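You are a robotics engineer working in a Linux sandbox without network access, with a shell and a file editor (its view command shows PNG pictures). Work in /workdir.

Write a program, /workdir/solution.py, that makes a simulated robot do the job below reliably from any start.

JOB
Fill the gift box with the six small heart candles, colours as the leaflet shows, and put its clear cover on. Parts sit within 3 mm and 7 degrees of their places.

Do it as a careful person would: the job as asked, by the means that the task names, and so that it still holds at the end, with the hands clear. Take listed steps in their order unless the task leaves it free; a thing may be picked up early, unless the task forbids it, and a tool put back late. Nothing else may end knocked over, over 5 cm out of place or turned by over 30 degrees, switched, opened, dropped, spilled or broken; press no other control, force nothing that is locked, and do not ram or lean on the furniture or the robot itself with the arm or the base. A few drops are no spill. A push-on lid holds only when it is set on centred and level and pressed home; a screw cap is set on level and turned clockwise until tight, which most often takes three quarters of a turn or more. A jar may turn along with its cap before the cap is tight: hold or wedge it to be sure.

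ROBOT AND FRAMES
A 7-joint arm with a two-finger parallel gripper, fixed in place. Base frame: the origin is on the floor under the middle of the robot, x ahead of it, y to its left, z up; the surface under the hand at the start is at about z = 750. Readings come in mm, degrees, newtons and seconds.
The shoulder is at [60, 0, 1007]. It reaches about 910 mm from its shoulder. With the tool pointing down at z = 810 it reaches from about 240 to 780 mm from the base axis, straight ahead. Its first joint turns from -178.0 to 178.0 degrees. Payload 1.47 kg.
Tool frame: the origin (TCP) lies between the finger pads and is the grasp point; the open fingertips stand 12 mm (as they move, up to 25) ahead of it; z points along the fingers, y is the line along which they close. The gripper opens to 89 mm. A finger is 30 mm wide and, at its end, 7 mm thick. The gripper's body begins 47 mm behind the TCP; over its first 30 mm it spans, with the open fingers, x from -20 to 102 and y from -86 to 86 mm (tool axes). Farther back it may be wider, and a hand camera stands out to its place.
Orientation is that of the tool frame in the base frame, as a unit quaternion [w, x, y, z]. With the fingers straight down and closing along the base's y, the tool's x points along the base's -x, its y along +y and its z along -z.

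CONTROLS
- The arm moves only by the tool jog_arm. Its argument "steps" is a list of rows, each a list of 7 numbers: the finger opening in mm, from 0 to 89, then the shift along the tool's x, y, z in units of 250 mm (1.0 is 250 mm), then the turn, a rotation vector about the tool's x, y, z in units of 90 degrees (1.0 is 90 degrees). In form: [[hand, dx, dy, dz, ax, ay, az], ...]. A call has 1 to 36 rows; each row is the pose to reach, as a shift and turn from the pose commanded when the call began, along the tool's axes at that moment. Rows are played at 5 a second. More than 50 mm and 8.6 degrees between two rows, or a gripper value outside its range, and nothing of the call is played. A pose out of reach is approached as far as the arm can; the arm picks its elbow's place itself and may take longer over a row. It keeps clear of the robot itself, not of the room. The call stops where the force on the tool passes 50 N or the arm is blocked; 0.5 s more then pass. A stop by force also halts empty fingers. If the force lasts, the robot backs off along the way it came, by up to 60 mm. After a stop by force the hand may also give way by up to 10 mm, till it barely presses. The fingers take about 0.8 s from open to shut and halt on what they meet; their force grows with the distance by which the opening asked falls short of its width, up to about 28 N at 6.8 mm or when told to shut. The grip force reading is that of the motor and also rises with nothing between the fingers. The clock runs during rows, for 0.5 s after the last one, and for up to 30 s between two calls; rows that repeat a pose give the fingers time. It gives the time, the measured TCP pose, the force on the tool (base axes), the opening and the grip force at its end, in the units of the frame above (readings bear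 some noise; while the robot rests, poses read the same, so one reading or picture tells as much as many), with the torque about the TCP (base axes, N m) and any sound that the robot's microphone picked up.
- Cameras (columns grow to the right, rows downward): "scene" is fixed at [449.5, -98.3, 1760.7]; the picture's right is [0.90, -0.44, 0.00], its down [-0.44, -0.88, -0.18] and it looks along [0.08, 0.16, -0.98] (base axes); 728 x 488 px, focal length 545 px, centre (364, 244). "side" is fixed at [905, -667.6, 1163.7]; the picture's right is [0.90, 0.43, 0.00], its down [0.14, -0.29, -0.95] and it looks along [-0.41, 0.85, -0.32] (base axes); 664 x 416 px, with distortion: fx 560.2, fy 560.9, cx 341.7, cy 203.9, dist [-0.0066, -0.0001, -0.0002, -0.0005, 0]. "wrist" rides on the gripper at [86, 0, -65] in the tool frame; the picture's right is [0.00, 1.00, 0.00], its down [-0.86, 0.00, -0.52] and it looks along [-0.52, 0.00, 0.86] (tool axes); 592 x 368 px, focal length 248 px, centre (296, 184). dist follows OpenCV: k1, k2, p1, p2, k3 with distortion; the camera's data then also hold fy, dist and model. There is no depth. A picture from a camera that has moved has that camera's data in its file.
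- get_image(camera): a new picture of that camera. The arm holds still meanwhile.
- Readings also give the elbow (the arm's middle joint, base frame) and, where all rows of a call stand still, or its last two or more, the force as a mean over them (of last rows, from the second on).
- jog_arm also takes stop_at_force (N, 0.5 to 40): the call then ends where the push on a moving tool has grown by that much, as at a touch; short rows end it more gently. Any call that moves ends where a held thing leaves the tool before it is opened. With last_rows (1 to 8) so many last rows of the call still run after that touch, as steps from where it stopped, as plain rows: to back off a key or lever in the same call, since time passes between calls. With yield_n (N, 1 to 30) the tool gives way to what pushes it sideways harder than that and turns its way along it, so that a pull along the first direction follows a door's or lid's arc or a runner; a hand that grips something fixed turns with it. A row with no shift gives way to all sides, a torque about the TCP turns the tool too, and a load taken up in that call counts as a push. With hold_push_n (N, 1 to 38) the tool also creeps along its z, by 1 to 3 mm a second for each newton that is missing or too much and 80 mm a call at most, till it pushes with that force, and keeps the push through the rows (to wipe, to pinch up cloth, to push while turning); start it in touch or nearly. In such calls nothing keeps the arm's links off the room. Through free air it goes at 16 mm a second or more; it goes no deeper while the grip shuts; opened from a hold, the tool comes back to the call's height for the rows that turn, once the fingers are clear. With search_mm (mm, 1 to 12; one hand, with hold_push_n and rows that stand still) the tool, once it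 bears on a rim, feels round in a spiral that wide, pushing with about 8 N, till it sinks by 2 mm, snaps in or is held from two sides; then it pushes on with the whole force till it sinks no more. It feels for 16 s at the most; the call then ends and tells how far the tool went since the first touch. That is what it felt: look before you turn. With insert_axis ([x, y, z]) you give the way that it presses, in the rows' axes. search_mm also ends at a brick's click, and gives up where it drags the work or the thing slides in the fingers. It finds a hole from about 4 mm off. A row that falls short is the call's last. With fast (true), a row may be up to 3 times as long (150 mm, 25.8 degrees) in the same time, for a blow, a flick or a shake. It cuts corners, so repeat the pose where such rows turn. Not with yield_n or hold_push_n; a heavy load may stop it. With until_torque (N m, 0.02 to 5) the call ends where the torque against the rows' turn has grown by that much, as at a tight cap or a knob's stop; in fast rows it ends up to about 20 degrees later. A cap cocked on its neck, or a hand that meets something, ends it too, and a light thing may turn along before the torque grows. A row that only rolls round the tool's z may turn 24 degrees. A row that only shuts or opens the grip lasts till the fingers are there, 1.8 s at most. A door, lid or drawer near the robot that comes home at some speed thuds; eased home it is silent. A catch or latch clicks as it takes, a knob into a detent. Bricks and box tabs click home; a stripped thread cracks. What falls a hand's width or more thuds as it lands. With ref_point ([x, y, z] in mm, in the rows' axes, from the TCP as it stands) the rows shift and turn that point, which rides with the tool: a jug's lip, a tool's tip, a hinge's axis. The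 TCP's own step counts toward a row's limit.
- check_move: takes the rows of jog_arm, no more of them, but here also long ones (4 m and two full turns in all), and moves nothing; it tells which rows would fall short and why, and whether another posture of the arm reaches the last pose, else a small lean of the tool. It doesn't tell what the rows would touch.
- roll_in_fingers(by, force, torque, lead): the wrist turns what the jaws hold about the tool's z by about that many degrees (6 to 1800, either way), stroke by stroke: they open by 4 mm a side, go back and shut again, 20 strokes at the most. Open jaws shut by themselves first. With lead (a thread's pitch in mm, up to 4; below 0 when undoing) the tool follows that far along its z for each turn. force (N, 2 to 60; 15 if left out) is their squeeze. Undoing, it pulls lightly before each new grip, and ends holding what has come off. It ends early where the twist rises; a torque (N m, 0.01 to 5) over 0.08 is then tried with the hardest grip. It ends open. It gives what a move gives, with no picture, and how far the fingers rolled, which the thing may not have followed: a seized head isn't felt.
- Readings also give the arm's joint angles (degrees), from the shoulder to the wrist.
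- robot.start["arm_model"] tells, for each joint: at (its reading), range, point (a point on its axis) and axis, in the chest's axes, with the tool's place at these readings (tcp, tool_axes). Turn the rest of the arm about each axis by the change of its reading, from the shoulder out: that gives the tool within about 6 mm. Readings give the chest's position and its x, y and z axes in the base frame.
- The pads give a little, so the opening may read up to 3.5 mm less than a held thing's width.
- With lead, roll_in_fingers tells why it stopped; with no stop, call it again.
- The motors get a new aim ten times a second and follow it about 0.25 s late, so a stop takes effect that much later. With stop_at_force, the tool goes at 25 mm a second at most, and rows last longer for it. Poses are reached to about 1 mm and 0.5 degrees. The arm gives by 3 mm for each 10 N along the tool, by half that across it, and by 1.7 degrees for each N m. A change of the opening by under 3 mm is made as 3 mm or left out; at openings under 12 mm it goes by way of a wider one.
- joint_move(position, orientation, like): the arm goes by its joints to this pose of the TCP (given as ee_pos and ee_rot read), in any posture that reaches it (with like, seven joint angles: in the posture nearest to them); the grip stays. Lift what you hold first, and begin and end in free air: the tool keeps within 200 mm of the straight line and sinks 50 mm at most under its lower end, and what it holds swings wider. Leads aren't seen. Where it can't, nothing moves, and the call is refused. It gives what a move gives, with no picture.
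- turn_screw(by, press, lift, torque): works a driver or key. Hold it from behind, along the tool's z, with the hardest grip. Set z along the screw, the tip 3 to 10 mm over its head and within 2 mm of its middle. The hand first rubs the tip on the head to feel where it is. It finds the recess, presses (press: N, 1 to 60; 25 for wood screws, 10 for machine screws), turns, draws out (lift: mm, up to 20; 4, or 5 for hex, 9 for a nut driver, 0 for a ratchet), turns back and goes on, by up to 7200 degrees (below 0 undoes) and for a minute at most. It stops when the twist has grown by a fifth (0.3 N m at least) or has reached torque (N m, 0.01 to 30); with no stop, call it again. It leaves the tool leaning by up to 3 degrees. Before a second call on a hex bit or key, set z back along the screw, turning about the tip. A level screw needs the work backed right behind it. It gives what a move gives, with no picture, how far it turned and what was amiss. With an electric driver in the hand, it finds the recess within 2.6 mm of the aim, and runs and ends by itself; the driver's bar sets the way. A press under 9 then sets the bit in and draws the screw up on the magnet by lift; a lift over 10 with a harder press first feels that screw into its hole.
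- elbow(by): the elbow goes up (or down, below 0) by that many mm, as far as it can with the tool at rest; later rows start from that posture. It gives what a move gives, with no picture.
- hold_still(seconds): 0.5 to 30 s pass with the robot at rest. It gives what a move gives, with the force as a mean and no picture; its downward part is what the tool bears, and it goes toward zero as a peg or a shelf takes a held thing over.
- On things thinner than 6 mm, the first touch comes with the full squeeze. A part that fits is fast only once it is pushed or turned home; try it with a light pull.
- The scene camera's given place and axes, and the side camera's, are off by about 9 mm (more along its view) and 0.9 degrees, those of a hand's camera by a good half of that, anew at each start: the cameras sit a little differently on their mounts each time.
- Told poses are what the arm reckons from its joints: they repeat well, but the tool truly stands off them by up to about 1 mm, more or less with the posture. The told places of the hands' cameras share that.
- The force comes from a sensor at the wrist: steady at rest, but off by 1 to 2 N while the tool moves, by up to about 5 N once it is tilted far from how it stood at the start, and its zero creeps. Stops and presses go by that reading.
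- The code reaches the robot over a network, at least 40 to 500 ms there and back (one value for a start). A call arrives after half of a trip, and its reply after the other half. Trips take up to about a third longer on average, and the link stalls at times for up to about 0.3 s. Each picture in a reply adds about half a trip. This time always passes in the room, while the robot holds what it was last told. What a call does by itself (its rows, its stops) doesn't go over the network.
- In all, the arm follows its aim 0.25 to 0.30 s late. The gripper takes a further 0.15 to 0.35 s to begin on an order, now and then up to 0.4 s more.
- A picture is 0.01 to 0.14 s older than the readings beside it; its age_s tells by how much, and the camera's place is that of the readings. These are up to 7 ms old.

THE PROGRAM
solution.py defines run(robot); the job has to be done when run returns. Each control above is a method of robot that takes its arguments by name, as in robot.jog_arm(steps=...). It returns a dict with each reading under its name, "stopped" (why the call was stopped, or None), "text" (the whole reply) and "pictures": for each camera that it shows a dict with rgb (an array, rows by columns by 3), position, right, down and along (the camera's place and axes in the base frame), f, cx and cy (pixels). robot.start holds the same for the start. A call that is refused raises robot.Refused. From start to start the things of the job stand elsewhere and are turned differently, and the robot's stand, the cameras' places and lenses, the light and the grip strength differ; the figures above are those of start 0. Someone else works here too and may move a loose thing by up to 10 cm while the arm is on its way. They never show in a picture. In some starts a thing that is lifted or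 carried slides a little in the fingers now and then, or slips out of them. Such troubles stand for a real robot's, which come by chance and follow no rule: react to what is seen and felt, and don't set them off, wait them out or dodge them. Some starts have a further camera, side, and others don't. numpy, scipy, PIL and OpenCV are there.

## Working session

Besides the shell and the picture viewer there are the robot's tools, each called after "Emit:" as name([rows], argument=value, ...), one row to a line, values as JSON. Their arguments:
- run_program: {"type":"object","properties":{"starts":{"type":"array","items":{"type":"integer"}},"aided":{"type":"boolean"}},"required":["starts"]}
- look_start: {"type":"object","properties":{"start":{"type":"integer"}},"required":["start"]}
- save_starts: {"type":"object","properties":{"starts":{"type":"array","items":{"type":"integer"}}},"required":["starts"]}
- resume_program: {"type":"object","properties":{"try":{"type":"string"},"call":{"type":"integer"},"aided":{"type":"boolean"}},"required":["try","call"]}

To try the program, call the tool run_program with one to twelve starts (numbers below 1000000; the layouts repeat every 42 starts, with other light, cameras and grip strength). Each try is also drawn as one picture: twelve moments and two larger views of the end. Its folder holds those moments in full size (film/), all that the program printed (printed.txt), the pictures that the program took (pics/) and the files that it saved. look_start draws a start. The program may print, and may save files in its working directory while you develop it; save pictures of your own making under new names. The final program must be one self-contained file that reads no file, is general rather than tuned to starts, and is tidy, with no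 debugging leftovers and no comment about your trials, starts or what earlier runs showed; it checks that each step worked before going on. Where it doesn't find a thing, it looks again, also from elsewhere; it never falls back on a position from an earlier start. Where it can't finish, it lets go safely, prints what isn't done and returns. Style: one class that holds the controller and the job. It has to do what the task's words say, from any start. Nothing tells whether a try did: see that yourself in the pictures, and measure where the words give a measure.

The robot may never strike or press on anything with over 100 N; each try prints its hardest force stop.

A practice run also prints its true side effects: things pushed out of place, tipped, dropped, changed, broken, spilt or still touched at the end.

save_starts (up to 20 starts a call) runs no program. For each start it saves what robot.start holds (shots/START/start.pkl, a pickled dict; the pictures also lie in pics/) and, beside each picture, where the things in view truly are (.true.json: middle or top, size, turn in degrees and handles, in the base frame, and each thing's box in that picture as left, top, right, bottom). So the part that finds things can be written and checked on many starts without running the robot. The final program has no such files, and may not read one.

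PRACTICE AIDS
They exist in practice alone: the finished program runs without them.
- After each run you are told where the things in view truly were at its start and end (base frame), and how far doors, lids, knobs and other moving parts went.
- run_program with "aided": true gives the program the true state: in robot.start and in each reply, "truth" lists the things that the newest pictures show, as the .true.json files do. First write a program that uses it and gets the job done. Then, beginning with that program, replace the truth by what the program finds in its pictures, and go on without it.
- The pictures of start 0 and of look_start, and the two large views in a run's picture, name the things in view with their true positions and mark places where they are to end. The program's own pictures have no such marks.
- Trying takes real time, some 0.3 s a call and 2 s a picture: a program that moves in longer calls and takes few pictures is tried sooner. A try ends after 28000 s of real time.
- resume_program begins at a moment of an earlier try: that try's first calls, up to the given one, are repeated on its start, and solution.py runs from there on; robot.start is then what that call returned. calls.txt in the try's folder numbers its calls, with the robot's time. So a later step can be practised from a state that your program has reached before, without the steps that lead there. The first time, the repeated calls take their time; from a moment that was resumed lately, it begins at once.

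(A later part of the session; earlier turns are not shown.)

```bash
cd /workdir/dev && sed -n 480,930p job.py
```

```text
        scores = [np.mean([self.support(view, kind, pose) for view in views]) for pose in poses]
        if not poses or max(scores) < 0.42:
            return None
        pose = poses[np.argmax(scores)]
        if kind == "cover":
            return self.turned_like(pose, self.cover.pose)
        return max(pose, capsized(pose), key=lambda pose: sum(self.wick(view, kind, pose) for view in views))

    def wick(self, view, colour, pose):
        """Above 0 where a wick shows on a candle's top, below 0 where that face is plainly bare, else 0.
        From above it breaks the wax's hue; from the side it is a thin pale line."""
        top = pose @ pose_of(z=CANDLE_HEIGHT + 1.5)
        facing = unit(self.camera(view)[:3, 3] - top[:3, 3]) @ top[:3, 2]
        spot = lattice(np.zeros(3), 6.3, 0, 0.7) if facing > 0.65 else lattice(np.array([0, 0, 3]), 2.5, 2.5, 0.8)
        pixels = self.project(view, carried(top, spot[norm(spot[:, :2], axis=1) < 6.5]))
        if facing < -0.15 or self.sample(view.open, pixels).min() < 0.99:
            return 0
        if facing > 0.65:
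            shade = self.sample(view.shades[colour], pixels)
            return min(0.7 - shade.min() / max(np.median(shade), 0.1), 0.3)
        lines = cv2.morphologyEx(np.log(view.image), cv2.MORPH_TOPHAT, np.ones((5, 5)))
        return np.clip(self.sample(lines, pixels).max() - 0.2, 0, 0.3)

    def way_round(self, view, kind, pose):
        """Above 0 where the pockets or the bow's loops lie as pose has them, below 0 where reversed."""
        scores = []
        for turned in (pose, pose @ pose_of(yaw=180)):
            if kind == "cover":
                loops = at_height(list(product((-21, -19, 19, 21), (11, 12))), COVER[2] + 9)
                pixels = self.project(view, carried(turned, loops))
                scores.append(self.sample(view.classes["red"] * view.open, pixels).mean() / 2)
            else:
                points, normals = heart(36)
                rims = np.vstack([points + 2 * normals + (x, y, INSERT[2]) for x, y in POCKETS])
                slope = cv2.blur(np.hypot(*np.gradient(view.shades["box"])), (3, 3)) * view.open
                scores.append(np.log(self.sample(slope, self.project(view, carried(turned, rims))).mean() + 1e-3))
        return scores[0] - scores[1]

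    # ---- Keeping track of the table ----

    def observe(self, camera="wrist"):
        view = self.look(camera)
        self.take_in(view)
        return view

    def take_in(self, view):
        """Measures what a calibrated wrist picture shows; other pictures only tell where to look."""
        exact = view.wrist and self.calibrated
        for thing in (self.box, self.leaflet, self.cover):
            if thing is self.held or thing.askew or (thing is self.cover and self.seat.filled):
                continue
            if exact and thing.pose is not None:
                self.track(view, thing)
            elif not thing.sure:
                pose = self.find(view, thing.kind, self.middle, 550, rough=True)
                thing.pose = thing.pose if pose is None else pose
        if self.held is None:
            self.track_candles(view, exact)
        if exact:
            self.map_table(view)
            self.read_plan(view)

    def track(self, view, thing):
        """Follows the box, the leaflet or the cover."""
        kind, sight = thing.kind, self.match(view, thing.kind, thing.pose, 1).sight
        if sight < 0.25 or norm(self.camera(view)[:3, 3] - thing.pose[:3, 3]) > 420:
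            return
        pose = self.fit(kind, thing.pose, [view], FLAT if sight > 0.45 else SHIFTED, 3)
        if thing.sure and self.fits(view, kind, pose):
            thing.pose = pose
        elif sight > 0.45:
            pose = self.find(view, kind, thing.pose[:3, 3], 130, rough=kind == "cover")
            thing.sure = False
            if pose is not None and kind != "leaflet":
                pose = self.turned_like(pose, thing.pose)
                score = self.way_round(view, kind, pose)
                if score < -0.25 and (kind == "cover" or not self.filled):
                    pose = pose @ pose_of(yaw=180)
            if pose is not None and kind != "cover":
                thing.pose, thing.sure = pose, True
            elif pose is not None and abs(score) > 0.4 and self.fits(view, kind, pose):
                self.enter(thing, pose, view)
            elif pose is not None:
                thing.pose = pose

    @staticmethod
    def turned_like(pose, other):
        """The pose or its half turn, whichever is nearer to the other."""
        return pose if apart(pose, other)[1] < 90 else pose @ pose_of(yaw=180)

    def enter(self, thing, pose, view):
        """Notes a part's pose as flat on the table. It is sure once a view from another side agrees, unless it
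        may lean on the box or has been in doubt too often."""
        side = unit(self.camera(view)[:3, 3] - pose[:3, 3])
        leaning = thing.checks > 3 or self.over_box(carried(pose, self.load_points(thing.kind)), 8).any()
        if thing.seen_from is None or leaning or not within(pose, thing.pose, 4.5, 9):
            thing.sure, thing.seen_from = False, side
        elif norm(side - thing.seen_from) > 0.35:
            thing.sure = True
        thing.pose = pose

    def enter_askew(self, thing, pose):
        thing.pose, thing.sure, thing.askew = pose, True, True
        if thing is not self.cover:
            self.candles = [other for other in self.candles if other.kind != thing.kind
                            or norm(other.pose[:2, 3] - pose[:2, 3]) > (20 if other.sure else 60)] + [thing]

    @staticmethod
    def doubt(thing):
        thing.sure, thing.askew, thing.seen_from = False, False, None

    def expect(self, thing, pose):
        """Notes that a part is to be looked for under a pose."""
        thing.pose, thing.checks = pose_of(*pose[:2, 3], TABLE, yaw_of(pose)), 0
        self.doubt(thing)
        if thing is not self.cover:
            self.candles.append(thing)

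    def over_box(self, points, margin=0):
        return (abs(carried(inv(self.box.pose), points)[:, :2]) < np.divide(INSERT[:2], 2) + margin).all(1)

    def unclaimed(self, view, colour, candles, margin):
        """The part of a view where a colour belongs neither to these candles nor to anything but a candle."""
        bodies = [carried(candle.pose, self.solids(colour)[0]) for candle in candles if candle.kind == colour]
        bodies += [carried(self.goal(pocket), self.solids(colour)[0])
                   for pocket in self.filled if pocket.kind == colour]
        if self.leaflet.pose is not None:
            bodies.append(carried(self.leaflet.pose, on_sheet(list(product(SHEET[:2], SHEET[2:])))))
        if self.cover.pose is not None and colour == "red":
            bodies.append(carried(self.cover.pose, block((-30, 30), (-18, 18), (COVER[2], BOW[2]))))
        mask = view.open.copy()
        for body in bodies:
            self.blank(view, mask, body, margin)
        return mask

    def track_candles(self, view, exact):
        """Drops the loose candles that are gone and notes each patch of wax."""
        for candle in list(self.candles):
            pixels = self.project(view, carried(candle.pose, at_height(heart(12)[0] * 0.6, 12)))
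            if exact and self.sample(view.open, pixels).min() > 0.99:
                if self.sample(view.classes[candle.kind], pixels).mean() < 0:
                    self.forget(candle)

        camera, (rows, columns) = self.camera(view), np.indices(view.open.shape)
        rays = np.dstack([(columns - view.centre[0]) / view.f, (rows - view.centre[1]) / view.f,
                          np.ones(rows.shape)]) @ camera[:3, :3].T
        depth = (camera[2, 3] - TABLE - 12) / np.maximum(-rays[..., 2], 1e-3)
        spots = camera[:3, 3] + rays * depth[..., None] - (0, 0, 12)
        near = depth * norm(rays, axis=2) < (450 if exact else 1800)
        for colour in COLOURS:
            loose = self.unclaimed(view, colour, [candle for candle in self.candles if candle.askew], 3 if exact else 8)
            mask = np.uint8(view.classes[colour] * loose * near > 0)
            mask = cv2.morphologyEx(mask, cv2.MORPH_CLOSE, np.ones((5, 5)))
            radius = cv2.distanceTransform(np.pad(mask, 1), cv2.DIST_L2, 3)[1:-1, 1:-1] * depth / view.f
            while radius.max() > 12:
                spot = spots[np.unravel_index(radius.argmax(), radius.shape)]
                self.blank(view, radius, spot + block((-28, 28), (-28, 28), (0, 24), step=60), 1)
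                self.note_candle(view, colour, spot, exact)

    def note_candle(self, view, colour, spot, exact):
        """Enters a patch of wax in the list of loose candles."""
        ring = spot + heart(24)[0] * 2.2
        ground = np.maximum(view.classes["table"], view.classes["pale"]) * view.open
        if self.sample(ground, self.project(view, ring)).mean() < 0.1 or self.behind(spot) > 70:
            return
        pose = self.find(view, colour, spot, 12, rough=not exact)
        gaps = [norm(candle.pose[:2, 3] - spot[:2]) if candle.kind == colour else np.inf for candle in self.candles]
        if min(gaps, default=np.inf) < (32 if exact else 45):
            candle = self.candles[np.argmin(gaps)]
        else:
            candle = self.thing(colour, pose_of(*spot) if pose is None else pose)
            self.candles.append(candle)
        if exact and not candle.askew:
            if pose is not None:
                self.enter(candle, pose, view)
            elif self.match(view, colour, candle.pose, 1).sight > 0.95:
                candle.sure = False

    def forget(self, candle):
        self.candles = [other for other in self.candles if other is not candle]

    def known(self, kind):
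        return [thing for thing in (self.box, self.cover, *self.candles)
                if thing.kind == kind and thing.pose is not None]

    def behind(self, points):
        """How far points lie behind the leaflet's plan."""
        if self.leaflet.pose is None:
            return np.zeros(np.shape(points)[:-1])
        return (points - self.leaflet.pose[:3, 3]) @ self.leaflet.pose[:3, 1]

    def read_plan(self, view):
        """Reads the colour for each pocket from the leaflet's view from above."""
        if self.pockets or not self.leaflet.sure:
            return
        spots = np.array([on_sheet(rectangle(7, 7) + middle) for middle in PLAN_HEARTS])
        pixels = self.project(view, carried(self.leaflet.pose, spots))
        scores = np.array([self.sample(ink * view.open, pixels).mean(1) for ink in view.inks])
        if scores.max(0).min() > 0.4:
            plan = [COLOURS[k] for k in scores.argmax(0)]
            self.pockets = [self.place(colour, x, y, POCKET_FLOOR) for colour, (x, y) in zip(plan, POCKETS)]
            print("The leaflet shows", ", ".join(plan[:3]), "behind", ", ".join(plan[3:]))

    @staticmethod
    def solids(kind):
        """The corners of the convex bodies that make up a thing."""
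        if kind in COLOURS:
            prisms = [(heart(24)[0], CANDLE_HEIGHT), (rectangle(14, 14), WICK)]
        else:
            prisms = [(rectangle(*size[:2]), size[2]) for size in ((BASE, INSERT) if kind == "box" else (COVER, BOW))]
        return [np.vstack([at_height(outline, 0), at_height(outline, height)]) for outline, height in prisms]

    def cell_of(self, points):
        return np.clip(np.round((points[..., :2] - self.middle[:2]) / CELL + CELLS / 2), 0, CELLS - 1).astype(np.int32)

    def footprint(self, points):
        return cv2.fillConvexPoly(np.zeros((CELLS, CELLS), np.uint8), cv2.convexHull(self.cell_of(points)), 1)

    def map_table(self, view):
        """Marks where the table's top is seen, or lies under a known thing."""
        shown = self.sample(view.classes["table"] * view.open, self.project(view, self.cells)) > 0
        self.table |= shown & (norm(self.cells - self.camera(view)[:3, 3], axis=2) < 650)
        for thing in (self.box, self.cover, *self.candles):
            if (thing.sure or thing.seen_from is not None) and thing is not self.held:
                size = dict(box=BASE, cover=COVER).get(thing.kind, (CANDLE_WIDTH,) * 2)
                self.table |= self.footprint(carried(thing.pose, at_height(rectangle(size[0] + 24, size[1] + 24), 0)))

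    def terrain(self, without=None):
        """Heights of all that the hand must keep off: a close map and one with room to spare."""
        heights, clutter = np.zeros((CELLS, CELLS), np.float32), np.zeros_like(self.table)
        disc = cv2.getStructuringElement(cv2.MORPH_ELLIPSE, (15, 15))
        table, behind = cv2.morphologyEx(self.table, cv2.MORPH_OPEN, disc), self.behind(self.cells)
        if table.any():
            clutter = self.footprint(self.cells[table > 0]) & (1 - table) & (behind > -120)
        if self.leaflet.pose is not None:
            sheet = self.footprint(carried(self.leaflet.pose, at_height(list(product(SHEET[:2], (-45, 200))), 0)))
            ramp = (behind - on_sheet([(0, -PLAN_RISE)])[0, 1] + 2) * np.tan(np.radians(LEAN))
            heights = np.float32(np.maximum(sheet * ramp, (behind > 125) * 700))
            clutter &= 1 - cv2.dilate(sheet, disc, iterations=2)
        heights = np.maximum(heights, cv2.morphologyEx(clutter, cv2.MORPH_OPEN, disc) * np.float32(150))

        things = [(thing.kind, thing.pose) for thing in (self.box, self.cover, *self.candles)
                  if thing.pose is not None and thing is not without]
        for kind, pose in things + [(pocket.kind, self.goal(pocket)) for pocket in self.filled]:
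            for solid in self.solids(kind):
                corners = carried(pose, solid)
                heights = np.maximum(heights, self.footprint(corners) * np.float32(corners[:, 2].max() - TABLE))
        close, roomy = cv2.dilate(heights, np.ones((3, 3))), cv2.dilate(heights, disc)
        return SimpleNamespace(close=close, roomy=roomy, table=cv2.erode(table, disc))

    def under(self, chart, poses, points):
        """The chart's values under points that ride on poses, and the points' heights."""
        places = carried(poses, points)
        cells = self.cell_of(places)
        return chart[cells[..., 1], cells[..., 0]], places[..., 2] - TABLE

    def headroom(self, chart, poses, points):
        ground, heights = self.under(chart, poses, points)
        return (heights - ground).min(-1)

    # ---- What the arm and hand can do ----

    @property
    def hand(self):
        pose = np.eye(4)
        pose[:3, :3] = Rotation.from_quat(np.roll(self.state["ee_rot"], -1)).as_matrix()
        pose[:3, 3] = self.state["ee_pos"]
        return pose @ FLIP

    @staticmethod
    def finger_parts(opening):
        tip, inner = -fingertip(opening), opening / 2
        parts = [block((-15, 15), (inner, inner + 7), (tip, tip + 9), step=10),
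                 block((-15, 15), (inner, inner + 13), (tip + 9, tip + 45), step=13),
                 block((-18, 18), (inner, inner + 42), (tip + 45, 85))]
        return [part * (1, side, 1) for part in parts for side in (1, -1)]

    @staticmethod
    def body_points():
        return np.vstack([block((-38, 38), (-52, 52), (47, 150), step=26),
                          block((38, 105), (-18, 18), (47, 95), step=18),
                          block((-66, -38), (-18, 18), (85, 125), step=20),
                          block((-55, 55), (-55, 55), (150, 300), step=55)])

    def hand_points(self, opening):
        return np.vstack([*self.finger_parts(opening), self.body_points()])

    @staticmethod
    def load_points(kind):
        if kind == "cover":
            return block((-COVER[0] / 2, COVER[0] / 2), (-COVER[1] / 2, COVER[1] / 2), (0, 0), step=20)
        return np.vstack([np.zeros(3), heart(12)[0], at_height(heart(12)[0], CANDLE_HEIGHT)])

    def posture(self, hands):
        """The stretch of the arm, the bend of the wrist and its roll, with the elbow up."""
        down = -hands[..., :3, 2]
        flange = hands[..., :3, 3] - WRIST_LENGTH * down - self.shoulder
        aside = unit(dot(flange, down) * down - flange)
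        for _ in range(10):
            wrist = flange + WRIST_OFFSET * aside
            stretch, out = norm(wrist, axis=-1, keepdims=True), unit(wrist)
            cosine = (FOREARM ** 2 + stretch ** 2 - UPPER_ARM ** 2) / (2 * FOREARM * stretch)
            dip = np.arccos(np.clip(cosine, -1, 1)) + np.radians(FOREARM_BEND)
            forearm = np.cos(dip) * out - np.sin(dip) * unit((0, 0, 1) - out[..., 2:] * out)
            aside = unit(aside + unit(dot(forearm, down) * down - forearm))
        bend = np.arccos(np.clip(dot(forearm, down), -1, 1)) * -np.sign(dot(aside, out * (1, 1, 0)))
        roll = np.arctan2(dot(np.cross(-aside, hands[..., :3, 0]), down), dot(-aside, hands[..., :3, 0]))
        return stretch[..., 0], np.degrees(bend[..., 0]), np.degrees(roll[..., 0])

    def strain(self, hands):
        """A cost for nearing the arm's limits; infinite past them."""
        stretch, bend, roll = self.posture(hands)
        cost = np.maximum([(stretch - 610) / 12, (34 - bend) / 6, (abs(roll) - 135) / 12], 0).sum(0)
        return np.where((stretch < 636) & (stretch > 260) & (bend > 18) & (abs(roll) < 163), cost, np.inf)

    def grip_cost(self, hands, opening, terrain):
        """The cost of bringing the hand straight down to each of these poses."""
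        slant = np.degrees(np.arcsin(np.minimum(abs(hands[..., 2, 1]), 1)))
        able = (slant < 20) & (lean_of(hands) < 65)
        cost = np.where(able, (slant / 6) ** 2, np.inf)
        cost[able] += np.maximum(self.strain(hands[able]), self.strain(raised(hands[able], HOVER)))
        able = np.isfinite(cost)
        fingers, body = np.vstack(self.finger_parts(opening)), self.body_points()
        clear = (self.headroom(terrain.close, hands[able], fingers) > 0.5) & (
            self.headroom(terrain.close, hands[able], body) > 12)
        tight = [self.headroom(terrain.roomy, hands[able], part) < room for part, room in ((fingers, 0), (body, 10))]
        cost[able] += np.where(clear, tight[0] + 3.0 * tight[1], np.inf)
        return cost

    def heading(self, points):
        """The direction from the shoulder to points."""
        x, y = np.moveaxis(points[..., :2] - self.shoulder[:2], -1, 0)
        return np.degrees(np.arctan2(y, x))

    def unwound(self, hand):
        """A hand pose's coordinates with its yaw counted as the wrist's roll allows."""
        values, outward = coordinates(hand), self.heading(hand[:3, 3])
        values[3] = outward + (values[3] - outward + 180) % 360 - 180
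        return values

    @staticmethod
    def subdivide(corners, step):
        rows = [corners[0]]
        for a, b in zip(corners, corners[1:]):
            count = int(np.ceil(max(norm(b[:3] - a[:3]) / step, norm(b[3:] - a[3:]) / 7.5)))
            rows += list(np.linspace(a, b, count + 1)[1:])
        return np.array(rows)

    def route(self, start, goal, terrain, opening, load=None):
        """Hand poses from start to goal that pass over everything, or None. load: a held thing's points."""
        a, b = self.unwound(start), self.unwound(goal)
        points = self.hand_points(opening) if load is None else np.vstack([self.hand_points(opening), load])

        def follow(*between):
            rows = self.subdivide([a, *between, b], 30)
            if not np.isfinite(self.strain(pose_of(*rows.T))).all():
                return np.inf, None
            needed = rows[:, 2] + np.maximum(14 - self.headroom(terrain.roomy, pose_of(*rows.T), points), 0)
            gaps = abs(np.subtract.outer(*[np.arange(len(rows))] * 2))
            rows[:, 2] = (needed - 20 * np.maximum(gaps - 1, 0)).max(1)
            poses = pose_of(*self.subdivide([a, *rows, b], 40).T)
            if abs(np.diff(self.posture(poses)[2], prepend=self.posture(start)[2])).max() > 45:
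                return np.inf, None
            cost = len(poses) / 10 + self.strain(poses).max()
            if load is not None:
                cost += (self.under(terrain.table, poses, load.mean(0)[None])[0] == 0).sum()
            return cost, poses

        best = follow()
        if best[0] > 5 + max(self.strain(np.array([start, goal]))):
            outward = self.heading(np.array([a[:3], b[:3]]))
            for angle, radius, level in product(np.linspace(*outward, 3), (380, 460, 540, 620), (1, 0)):
                spot = self.shoulder + pose_of(yaw=angle)[:3, 0] * radius
                turns = [np.r_[spot[:2], max(a[2], b[2]), end[3], end[4:] * level] for end in (a, b)]
                best = min(best, follow(*turns), follow(np.mean(turns, 0)), key=lambda way: way[0])
        return best[1] if np.isfinite(best[0]) else None

    # ---- Moving ----

    def jog(self, hands, **guard):
        """Plays hand poses as rows; tells whether they ran to their end."""
        for first in range(0, len(hands), 20):
            local = inv(self.hand @ FLIP) @ np.array(hands[first:first + 20]) @ FLIP
            turns = Rotation.from_matrix(local[:, :3, :3]).as_rotvec(degrees=True)
            rows = np.c_[np.full(len(local), self.opening), local[:, :3, 3] / 250, turns / 90]
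            self.state = self.robot.jog_arm(steps=rows.tolist(), **guard)
            if self.held and ("left the tool" in str(self.state["stopped"])
                              or self.state["grip_width"] < self.opening + 5):
                self.lose()
            if self.state["stopped"]:
                return False
        return True

    def lose(self):
        """Notes that the held thing has fallen, so that it is looked for under the hand."""
        thing, self.held = self.held, None
        self.expect(thing, self.hand @ thing.in_hand)
        raise RuntimeError("it slipped out of the fingers")

    def line(self, goal, step):
        start, end = coordinates(self.hand), coordinates(goal)
        end[3] = start[3] + (end[3] - start[3] + 180) % 360 - 180
        return list(pose_of(*self.subdivide([start, end], step)[1:].T))

    def run_through(self, hands):
        if not self.jog([*hands, hands[-1]]):
            raise RuntimeError(f"the arm was stopped: {self.state['stopped']}")
        distance, angle = apart(self.hand, hands[-1])
        if distance > 4 or angle > 3:
            raise RuntimeError("the arm did not reach its goal")

    def shift(self, goal):
        self.run_through(self.line(goal, 20))

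    def lower(self, goal, force, step=4):
        """Goes down until it touches something; tells how far above the goal that was."""
        self.jog(self.line(goal, step), stop_at_force=force)
        return self.hand[2, 3] - goal[2, 3]

    def set_fingers(self, opening):
        self.opening = float(np.clip(opening, 0, WIDE_OPEN))
        self.jog([self.hand] * 4)

    def load(self):
        return carried(self.held.in_hand, self.load_points(self.held.kind)) if self.held else None

    def cross(self, goal):
        """Goes over everything to a pose."""
        opening = max(self.opening, self.state["grip_width"])
        hands = self.route(self.hand, goal, self.terrain(self.held), opening, self.load())
        if hands is None:
            raise RuntimeError("there is no clear way for the arm")
        self.run_through(list(hands[1:]))

    def travel(self, goal):
        """Crosses to a pose, after setting right an arm that has twisted or dropped its elbow."""
        if not self.held and abs(self.state["joint angles"][2]) > 75:
            self.rise_clear()
            self.stand_by()
        outward = pose_of(yaw=self.heading(carried(self.hand, np.array([[0, 0, WRIST_LENGTH]]))[0]))
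        if abs((self.state["elbow"] - self.shoulder) @ outward[:3, 1]) > 110:
            self.state = self.robot.elbow(by=200)
        self.cross(goal)

    def stand_by(self, turn=0, radius=480, roll=0):
        """Goes by the joints to a pose high over the table's front, turned aside from its middle."""
        outward = self.heading(self.middle) + turn
        spot = self.shoulder + pose_of(yaw=outward)[:3, 0] * radius
        tool = pose_of(*spot[:2], TABLE + 270, outward + roll) @ FLIP
        turn = np.roll(Rotation.from_matrix(tool[:3, :3]).as_quat(), 1)
        self.state = self.robot.joint_move(position=tool[:3, 3].tolist(), orientation=turn.tolist(),
```

```bash
cd /workdir/dev && sed -n 930,1400p job.py
```

```text
        self.state = self.robot.joint_move(position=tool[:3, 3].tolist(), orientation=turn.tolist(),
                                           like=[float(outward), 0.0, 0.0, 110.0, 0.0, 75.0, float(-roll)])

    def visit(self, target, distance=230, yaw=None, tilt=0):
        """Brings the wrist camera to look at a point, as near to the given yaw and tilt as it can."""
        outward = self.heading(target)
        wanted = self.unwound(self.hand)[3] if yaw is None else outward + yaw
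        yaws, tilts, distances = (grid.ravel() for grid in np.meshgrid(
            outward + np.arange(-150, 151, 15), np.arange(-10, 51, 10), distance + np.array([0, 40, 80])))
        hands = pose_of(yaw=yaws, pitch=-tilts)
        aims = carried(self.lens @ self.mount, distances[:, None] * unit(np.array([0, -0.2, 1])))
        hands[:, :3, 3] = target - (hands[:, :3, :3] @ aims[..., None])[..., 0]
        terrain, load = self.terrain(self.held), self.load()
        points = self.hand_points(WIDE_OPEN) if load is None else np.vstack([self.hand_points(WIDE_OPEN), load])
        cost = abs(yaws - wanted) / 30 + abs(tilts - tilt) / 10 + (distances - distance) / 40 + self.strain(hands)
        cost[self.headroom(terrain.roomy, hands, points) < (25 if self.calibrated else 60)] = np.inf
        for k in np.argsort(cost)[:8]:
            if np.isfinite(cost[k]) and self.route(self.hand, hands[k], terrain, WIDE_OPEN, load) is not None:
                return self.travel(hands[k])
        raise RuntimeError("there is no place to look from")

    def rise_clear(self):
        """Takes the empty hand up and in, away from the table."""
        here = self.unwound(self.hand)
        if here[2] < TABLE + 240:
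            outward = self.heading(here[:3])
            spot = self.shoulder + pose_of(yaw=outward)[:3, 0] * 420
            self.cross(pose_of(*spot[:2], TABLE + 270, np.clip(here[3], outward - 120, outward + 120)))

    # ---- Surveying ----

    def survey(self, found):
        """Looks over the whole table, from one place after another, until found() holds."""
        self.rise_clear()
        for camera, *stand in (("scene", -65, 330), ("scene", 75, 330),
                               ("wrist", 0, 400, 150), ("wrist", 35, 400, 150), ("wrist", -35, 400, 150)):
            self.stand_by(*stand)
            self.observe(camera)
            if found():
                break
        self.stand_by()

    def calibrate(self, twist):
        """Finds how the wrist camera truly sits, from views of the box from all round."""
        views, seeds = [], []
        for along, distance, yaw, tilt in ((0, 300, 0, 30), (40, 240, -100, 0), (0, 210, 0, 0), (-40, 240, 100, 0)):
            self.visit(carried(self.box.pose, np.array([[along, 0, INSERT[2]]]))[0], distance, yaw + twist, tilt)
            view = self.look()
            pose = self.find(view, "box", self.box.pose[:3, 3], 130, rough=True)
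            if pose is None or self.support(view, "box", pose) < 0.7:
                return
            pose = self.turned_like(pose, self.box.pose)
            self.box.pose = pose_of(*pose[:2, 3], TABLE, yaw_of(pose))
            if self.leaflet.pose is None:
                self.leaflet.pose = self.find(view, "leaflet", self.middle, 550, rough=True)
            views.append(view)
            seeds.append(inv(view.told) @ pose)
        pose = self.fit("box", self.box.pose, views, FLAT, 4, mount=MOUNT, seeds=seeds)
        if min(self.support(view, "box", pose) for view in views) < 0.7:
            self.mount = np.eye(4)
            return
        if sum(self.way_round(view, "box", pose) for view in views) < 0:
            pose = pose @ pose_of(yaw=180)
        self.box.pose, self.box.sure, self.calibrated = pose, True, True
        for view in views:
            self.take_in(view)

    def prepare(self):
        """Finds the parts, calibrates the wrist camera and reads the leaflet."""
        for twist in (0, 20, -20, 40):
            self.survey(lambda: self.box.pose is not None and self.leaflet.pose is not None)
            if self.box.pose is not None:
                self.calibrate(twist)
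            if self.calibrated:
                break
        else:
            raise RuntimeError("the box could not be found and measured")
        for yaw in (0, -50, 50, 0):
            if not self.pockets and self.leaflet.pose is not None:
                self.visit(carried(self.leaflet.pose, on_sheet([(0, -18)]))[0], 280, yaw, 40)
                self.observe()
            if not self.pockets and not self.leaflet.sure:
                self.survey(lambda: self.leaflet.pose is not None)
        if not self.pockets:
            raise RuntimeError("the leaflet could not be read")

    def confirm(self, thing, attempt=0):
        """Looks at a thing from near by and from several sides, until it is measured, flat or askew."""
        kind, here = thing.kind, self.unwound(self.hand)[3] - self.heading(self.hand[:3, 3])
        measured, views = [other for other in self.known(kind) if other.sure], []
        twist = (0, 35, -35)[(attempt + thing.checks) % 3]
        thing.checks += 1
        for yaw in sorted(twist + np.array([-110, 0, 110]), key=lambda yaw: abs(yaw - here)):
            self.visit(thing.pose[:3, 3] + (0, 0, 20), *((210, yaw, -10) if kind in COLOURS else (270, yaw)))
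            views.append(copy(self.observe()))
            others = [other for other in self.known(kind) if not any(other is each for each in measured)]
            gaps = [norm(other.pose[:3, 3] - thing.pose[:3, 3]) for other in others]
            thing = others[np.argmin(gaps)] if min(gaps, default=np.inf) < 150 else thing
            if thing.sure:
                return
        if kind in COLOURS:
            for view in views:
                view.open = self.unclaimed(view, kind, [candle for candle in self.candles if candle.sure], 1)
        pose = None if thing is self.box else self.find_askew(views, kind, thing.pose[:3, 3])
        self.forget(thing)
        if pose is not None:
            self.enter_askew(thing, pose)

    def locate(self, kind):
        """The measured things of a kind; those in doubt are looked at, those missing are looked for."""
        wanted = sum(pocket.kind == kind and not pocket.filled for pocket in self.pockets) or 1

        def sure():
            return [thing for thing in self.known(kind) if thing.sure]

        for attempt in range(3):
            for turn in range(4):
                doubtful = [thing for thing in self.known(kind) if not thing.sure]
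                if doubtful and len(sure()) < wanted:
                    self.confirm(min(doubtful, key=lambda thing: apart(thing.pose, self.hand)[0]), turn)
            if len(sure()) >= (1 if attempt else wanted):
                return sure()
            if attempt < 2:
                self.survey(lambda: len(self.known(kind)) >= wanted)
        raise RuntimeError(f"no {self.name(kind)} could be found")

    # ---- Choosing grips ----

    @staticmethod
    def grips(kind):
        """Hand poses in a thing's frame, with their widths, their costs and what they add for a final fit."""
        if kind == "cover":
            turns = range(-135, 181, 45)
        else:
            turns = [side + aside for side in (-90, 90) for aside in range(-40, 41, 10)]
        found = []
        for turn, tilt in product(turns, range(-20, 56, 5)):
            pose, aslant = pose_of(yaw=turn, pitch=-tilt), abs(abs(turn) - 90)
            if kind == "cover":
                width, lowest, contact = {0: 50, 45: 46, 90: 28}[aslant], COVER[2] + 2.5, np.array([0, 2.0, 0])
                cost, final = aslant / 22, np.inf if aslant == 45 else aslant / 5
            else:
                width, lowest, contact = CANDLE_WIDTH, 13 - min(abs(tilt) / 15, 1.3), pinch(turn)[0]
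                cost, final = (aslant / 25) ** 2, 0.3 * (turn < 0)
            tip = fingertip(width)
            pose[:2, 3] = (contact - pose[:3, :3] @ (-np.clip(tilt / 3, -7, 7), 0, 5 - tip))[:2]
            pose[2, 3] = lowest - min((pose[:3, :3] @ (x, 0, -tip))[2] for x in (-15, 15))
            found.append((pose, width, cost + abs(tilt) / 8 + (tilt / 30) ** 2, final))
        return [np.array(column) for column in zip(*found)]

    @staticmethod
    def grips_all_round():
        """Hand poses for a candle that may lie any way, and their costs by how much of its rim the pads hold."""
        tilts, asides, depths = (grid.ravel() for grid in np.meshgrid(
            np.arange(-180, 180, 7.5), (-8, -4, 0, 4, 8), (-2, 1, 4, 8)))
        tip, rim = fingertip(CANDLE_WIDTH), at_height(np.zeros((10, 2)), np.linspace(-9, 9, 10))
        poses = pose_of(pitch=tilts) @ pose_of(asides, 0, tip - depths)
        x, _, z = carried(inv(poses), rim).T
        share = ((abs(x) < 13) & (z > 2 - tip)).mean(0)
        poses, costs = poses[share > 0.25], (4 * (1 - share) + (8 - depths) / 4 + abs(asides) / 8)[share > 0.25]
        pinches = [(turn, *pinch(turn)) for turn in range(0, 360, 15)]
        return (np.vstack([pose_of(*middle[:2], CANDLE_HEIGHT / 2, turn) @ poses for turn, middle, _ in pinches]),
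                np.concatenate([costs + offset / 4 for _, _, offset in pinches]))

    def rightings(self, grips, costs):
        """For each tilt of the hand, the best way to set down a candle that lay askew: the grip's index, the
        candle's pose on the table and the cost. One that lies upside down is first stood on its rim."""
        usable, ways = np.flatnonzero(np.isfinite(costs)), []
        fingers, body = np.vstack(self.finger_parts(CANDLE_WIDTH)), self.body_points()
        for tilt in range(-30, 61, 5) if len(usable) else ():
            hand = pose_of(pitch=-tilt)
            poses = hand @ inv(grips[usable])
            corners = carried(poses, self.solids("red")[0])
            foot, lean = np.c_[corners.mean(1)[:, :2], corners[..., 2].min(1)], lean_of(poses)
            on_rim = 6 + abs(lean - 90) / 3 + (corners[..., 2].mean(1) - foot[:, 2]) / 2
            cost = costs[usable] + (tilt / 30) ** 2 + np.select(
                [lean < 40, abs(lean - 90) < 11, lean > 160], [lean / 8, on_rim, 40], np.inf)
            lowest = min(carried(hand, fingers)[:, 2].min() - 2, carried(hand, body)[:, 2].min() - 12)
            cost[foot[:, 2] > lowest] = np.inf
            k = cost.argmin()
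            ways.append((usable[k], pose_of(*-foot[k]) @ poses[k], cost[k]))
        return ways

    def resting_places(self, kind, terrain, near):
        """Free poses on the table for a thing, the nearest first."""
        spots = self.cells[::20, ::20].reshape(-1, 3)
        spots = spots[terrain.table[::20, ::20].ravel() > 0]
        spots = spots[np.argsort(norm(spots - near, axis=1))]
        poses = pose_of(*spots.T[..., None], np.arange(0, 360, 20)).reshape(-1, 4, 4)
        points = self.load_points(kind) * (1.05 if kind == "cover" else 1.6)
        taken = (terrain.roomy > 0) | (terrain.table == 0)
        return poses[~self.under(taken, poses, points)[0].any(1)][:900]

    def options(self, thing, goal):
        """Ways to take a thing to a goal, or to rest it on the table where no grip serves both ends."""
        terrain, (grips, widths, costs, finals) = self.terrain(thing), self.grips(thing.kind)
        wide, narrow = widths.max() + 14, widths.max() + 6
        fitting = costs + finals + self.grip_cost(goal @ grips, narrow, terrain)
        final_grips, final_costs = grips[np.argsort(fitting)[:6]], np.sort(fitting)[:6]
        if thing.askew and thing is not self.cover:
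            grips, costs = self.grips_all_round()
            widths = np.full(len(grips), CANDLE_WIDTH)
            ways = self.rightings(grips, costs + self.grip_cost(thing.pose @ grips, wide, terrain))
        else:
            taking = self.grip_cost(thing.pose @ grips, wide, terrain)
            ways = [(k, np.eye(4), costs[k] + taking[k]) for k in np.argsort(costs + taking)[:12]]
        found = [] if thing.askew else [(taking[k] + fitting[k], k, None) for k in np.argsort(taking + fitting)[:10]]
        if not found or found[0][0] > 6:
            rests = self.resting_places(thing.kind, terrain, thing.pose[:3, 3])
            onward = norm(rests[:, :3, 3] - thing.pose[:3, 3], axis=1) / 200 + 5
            again = (final_costs + self.grip_cost(rests[:, None] @ final_grips, wide, terrain)).min(1)
            onward += np.minimum(again, 10) if thing.askew else again
            for k, laid, cost in ways:
                total = cost + onward + self.grip_cost(rests @ laid @ grips[k], wide, terrain)
                found += [(total[rest], k, rests[rest] @ laid) for rest in np.argsort(total)[:3]]
        return [SimpleNamespace(cost=cost, thing=thing, pose=grips[k], width=widths[k], opening=wide, rest=rest,
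                                terrain=terrain) for cost, k, rest in found if np.isfinite(cost)]

    def choose(self, things, goal):
        """The best option that the arm has a way for; what lies askew comes first."""
        things = [thing for thing in things if thing.askew] or things
        options = [option for thing in things for option in self.options(thing, goal)]
        for grip in sorted(options, key=lambda option: option.cost):
            target = goal if grip.rest is None else grip.rest
            ends = [raised(end @ grip.pose, HOVER) for end in (grip.thing.pose, target)]
            load = carried(inv(grip.pose), self.load_points(grip.thing.kind))
            if self.route(*ends, grip.terrain, grip.width, load) is not None:
                if self.route(self.hand, ends[0], self.terrain(), grip.opening) is not None:
                    return grip
        raise RuntimeError("it is out of reach")

    # ---- Handling ----

    def approach(self, grip):
        """Brings the open hand over a thing; tells whether it lies there as thought."""
        thing, expected = grip.thing, grip.thing.pose
        self.opening = grip.opening
        self.travel(raised(expected @ grip.pose, HOVER))
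        view = self.observe()
        if not any(other is thing and other.sure for other in self.known(thing.kind)):
            return False
        pose = self.fit(thing.kind, expected, [view], SETTLED, 4) if thing.askew else thing.pose
        if self.support(view, thing.kind, pose) < (0.3 if thing.askew else 0.5):
            self.doubt(thing)
        elif thing is not self.cover and not thing.askew and self.wick(view, thing.kind, pose) < 0:
            self.enter_askew(thing, capsized(pose))
        else:
            return within(pose, expected, 5, 8)
        return False

    def pick(self, grip):
        thing, pose = grip.thing, grip.thing.pose
        slack = 2 if thing.askew else 1
        self.shift(raised(pose @ grip.pose, 28))
        if self.lower(pose @ grip.pose, 6) > 2.5 * slack:
            raise RuntimeError("the fingers met something on their way down")
        self.set_fingers(grip.width - 16)
        if abs(self.state["grip_width"] - grip.width) > 4 * slack:
            raise RuntimeError("the fingers did not close on it")
        if not thing.askew:
            view = self.look()
            pose = self.fit(thing.kind, pose, [view], FLAT)
            if grip.rest is None and not self.fits(view, thing.kind, pose):
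                raise RuntimeError("it is not in the fingers as meant")
        thing.in_hand, self.held = inv(self.hand) @ pose, thing
        self.forget(thing)
        self.shift(raised(self.hand, 25 * slack))

    def held_pose(self, view, trust):
        """How the held thing lies in the fingers: the least change that explains the picture. trust is the
        lead that its last pose is given."""
        thing, grip = self.held, inv(self.held.in_hand)
        pivot = pose_of(*carried(grip, np.array([[0, 0, -18.0]]))[0], yaw_of(grip))
        poses = [view.hand @ thing.in_hand]
        for spread in (SLID, LOOSE):
            fitted = [self.fit(thing.kind, raised(poses[0], -by), [view], spread, 5, pivot) for by in (0, 5, 10)]
            poses.append(max(fitted, key=lambda pose: self.support(view, thing.kind, pose)))
        scores = np.array([self.support(view, thing.kind, pose) for pose in poses])
        if scores.max() < 0.6:
            raise RuntimeError("it has shifted too far in the fingers")
        pose = poses[np.argmax(scores + trust * np.array([1, 0.5, 0]))]
        thing.in_hand = inv(view.hand) @ pose
        return pose

    def release(self):
        thing, self.held = self.held, None
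        thing.pose = self.hand @ thing.in_hand
        self.doubt(thing)
        self.set_fingers(self.state["grip_width"] + 7)
        self.shift(raised(self.hand, HOVER))

    def put_down(self, rest):
        """Sets the held thing on the table."""
        thing = self.held
        self.travel(raised(rest, HOVER) @ inv(thing.in_hand))
        self.lower(raised(rest, -12) @ inv(thing.in_hand), 4)
        self.release()
        self.expect(thing, rest)
        self.observe()

    def insert(self, place):
        """Lines the held thing up over its place and seats it, with a nudge aside after each touch on the rim."""
        depth, touches = INSERT[2] - place.pose[2, 3], 0
        self.travel(raised(self.goal(place), depth + 18) @ inv(self.held.in_hand))
        for _ in range(16):
            view = self.observe()
            if not self.box.sure:
                self.confirm(self.box)
                self.travel(raised(self.goal(place), depth + 18) @ inv(self.held.in_hand))
                continue
            goal = self.goal(place) @ pose_of(*NUDGES[touches])
            pose = self.held_pose(view, 0.08 if touches else 0.24)
            grasp = inv(pose) @ self.hand
            aside, angle = norm(pose[:2, 3] - goal[:2, 3]), apart(pose, goal)[1]
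            if aside > 10 or angle > 10:
                self.travel(raised(goal, depth + 18) @ grasp)
            elif aside > 3 or angle > 3 or pose[2, 3] > goal[2, 3] + depth + 13:
                self.shift(raised(goal, max(pose[2, 3] - goal[2, 3], depth + 9)) @ grasp)
                self.shift(raised(goal, depth + 8) @ grasp)
            else:
                self.shift(raised(goal, depth + 4) @ grasp)
                if self.lower(raised(goal, -3) @ grasp, 3, 2) - 3 < depth / 2 - 1:
                    return self.release()
                self.shift(raised(self.hand, 8))
                touches += 1
                if touches == len(NUDGES):
                    break
        raise RuntimeError("it did not go into its place")

    def sits(self, view, place):
        pose = self.fit(place.kind, self.goal(place), [view], FLAT, 3)
        return self.box.sure and self.fits(view, place.kind, pose) and within(pose, self.goal(place), 2.6, 6)

    def verify(self, places):
        """Looks whether the parts sit in these places; one that is not seen to counts as loose again."""
        view = self.observe()
        for yaw in (None, -70, 70, "done"):
            places = [place for place in places if not self.sits(view, place)]
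            if places and yaw != "done":
                self.visit(np.mean([self.goal(place)[:3, 3] for place in places], 0), 220, yaw)
                view = self.observe()
        for place in places:
            print(f"The {self.name(place.kind)} is not seen to sit in its place.")
            place.filled = False
            self.expect(self.cover if place is self.seat else self.thing(place.kind), self.goal(place))

    def let_go(self):
        """Puts down whatever is held, on a free place if one is in reach, and lifts the open hand."""
        if self.held:
            terrain, grip = self.terrain(self.held), inv(self.held.in_hand)
            rests = self.resting_places(self.held.kind, terrain, self.hand[:3, 3])
            cost = self.grip_cost(rests @ grip, self.state["grip_width"] + 7, terrain)
            cost += norm(rests[:, :3, 3] - self.hand[:3, 3], axis=1) / 100
            for k in np.argsort(cost)[:3]:
                with suppress(*self.troubles):
                    if self.held and np.isfinite(cost[k]):
                        self.put_down(rests[k])
        with suppress(*self.troubles):
            if self.held:
                self.lower(raised(self.hand, TABLE + 25 - self.hand[2, 3]), 4)
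                self.release()
        with suppress(*self.troubles):
            self.set_fingers(max(self.state["grip_width"] + 8, self.opening))
            self.jog(self.line(raised(self.hand, max(TABLE + 120 - self.hand[2, 3], 5)), 20))

    # ---- The job ----

    def advance(self, place):
        """Takes a part one step toward its place: into it, or to where it can be gripped for it."""
        self.locate("box")
        things = self.locate(place.kind)
        for thing in things:
            if within(thing.pose, self.goal(place), 2.6, 6):
                place.filled = True
                return self.forget(thing)
        grip = self.choose(things, self.goal(place))
        if not self.approach(grip):
            return
        self.pick(grip)
        if grip.rest is not None:
            return self.put_down(grip.rest)
        self.insert(place)
        place.filled = True
        self.verify([place])

    def fill(self, place):
        """Works on a place until its part sits there or the setbacks become too many."""
        setbacks = 0
        for _ in range(24):
            if place.filled or setbacks == 8:
                return
            try:
                self.advance(place)
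            except self.troubles as trouble:
                print(f"Setback with the {self.name(place.kind)}: {trouble}")
                setbacks += 1
                self.let_go()
                for thing in self.known(place.kind):
                    if apart(thing.pose, self.hand)[0] < 250 or thing.askew:
                        self.doubt(thing)

    def work(self):
        try:
            self.prepare()
            for pocket in self.pockets:
                self.fill(pocket)
            self.verify(self.filled)
            for pocket in self.pockets:
                self.fill(pocket)
            if len(self.filled) == len(POCKETS):
                self.fill(self.seat)
        except self.troubles as trouble:
            print(f"Stopped: {trouble}")
            self.let_go()
        with suppress(*self.troubles):
            self.rise_clear()
        if self.seat.filled:
            print("The box is filled and its cover is on.")
        else:
            print(f"Not done: {len(POCKETS) - len(self.filled)} of the candles, and the cover.")


def run(robot):
    GiftBoxJob(robot).work()
```

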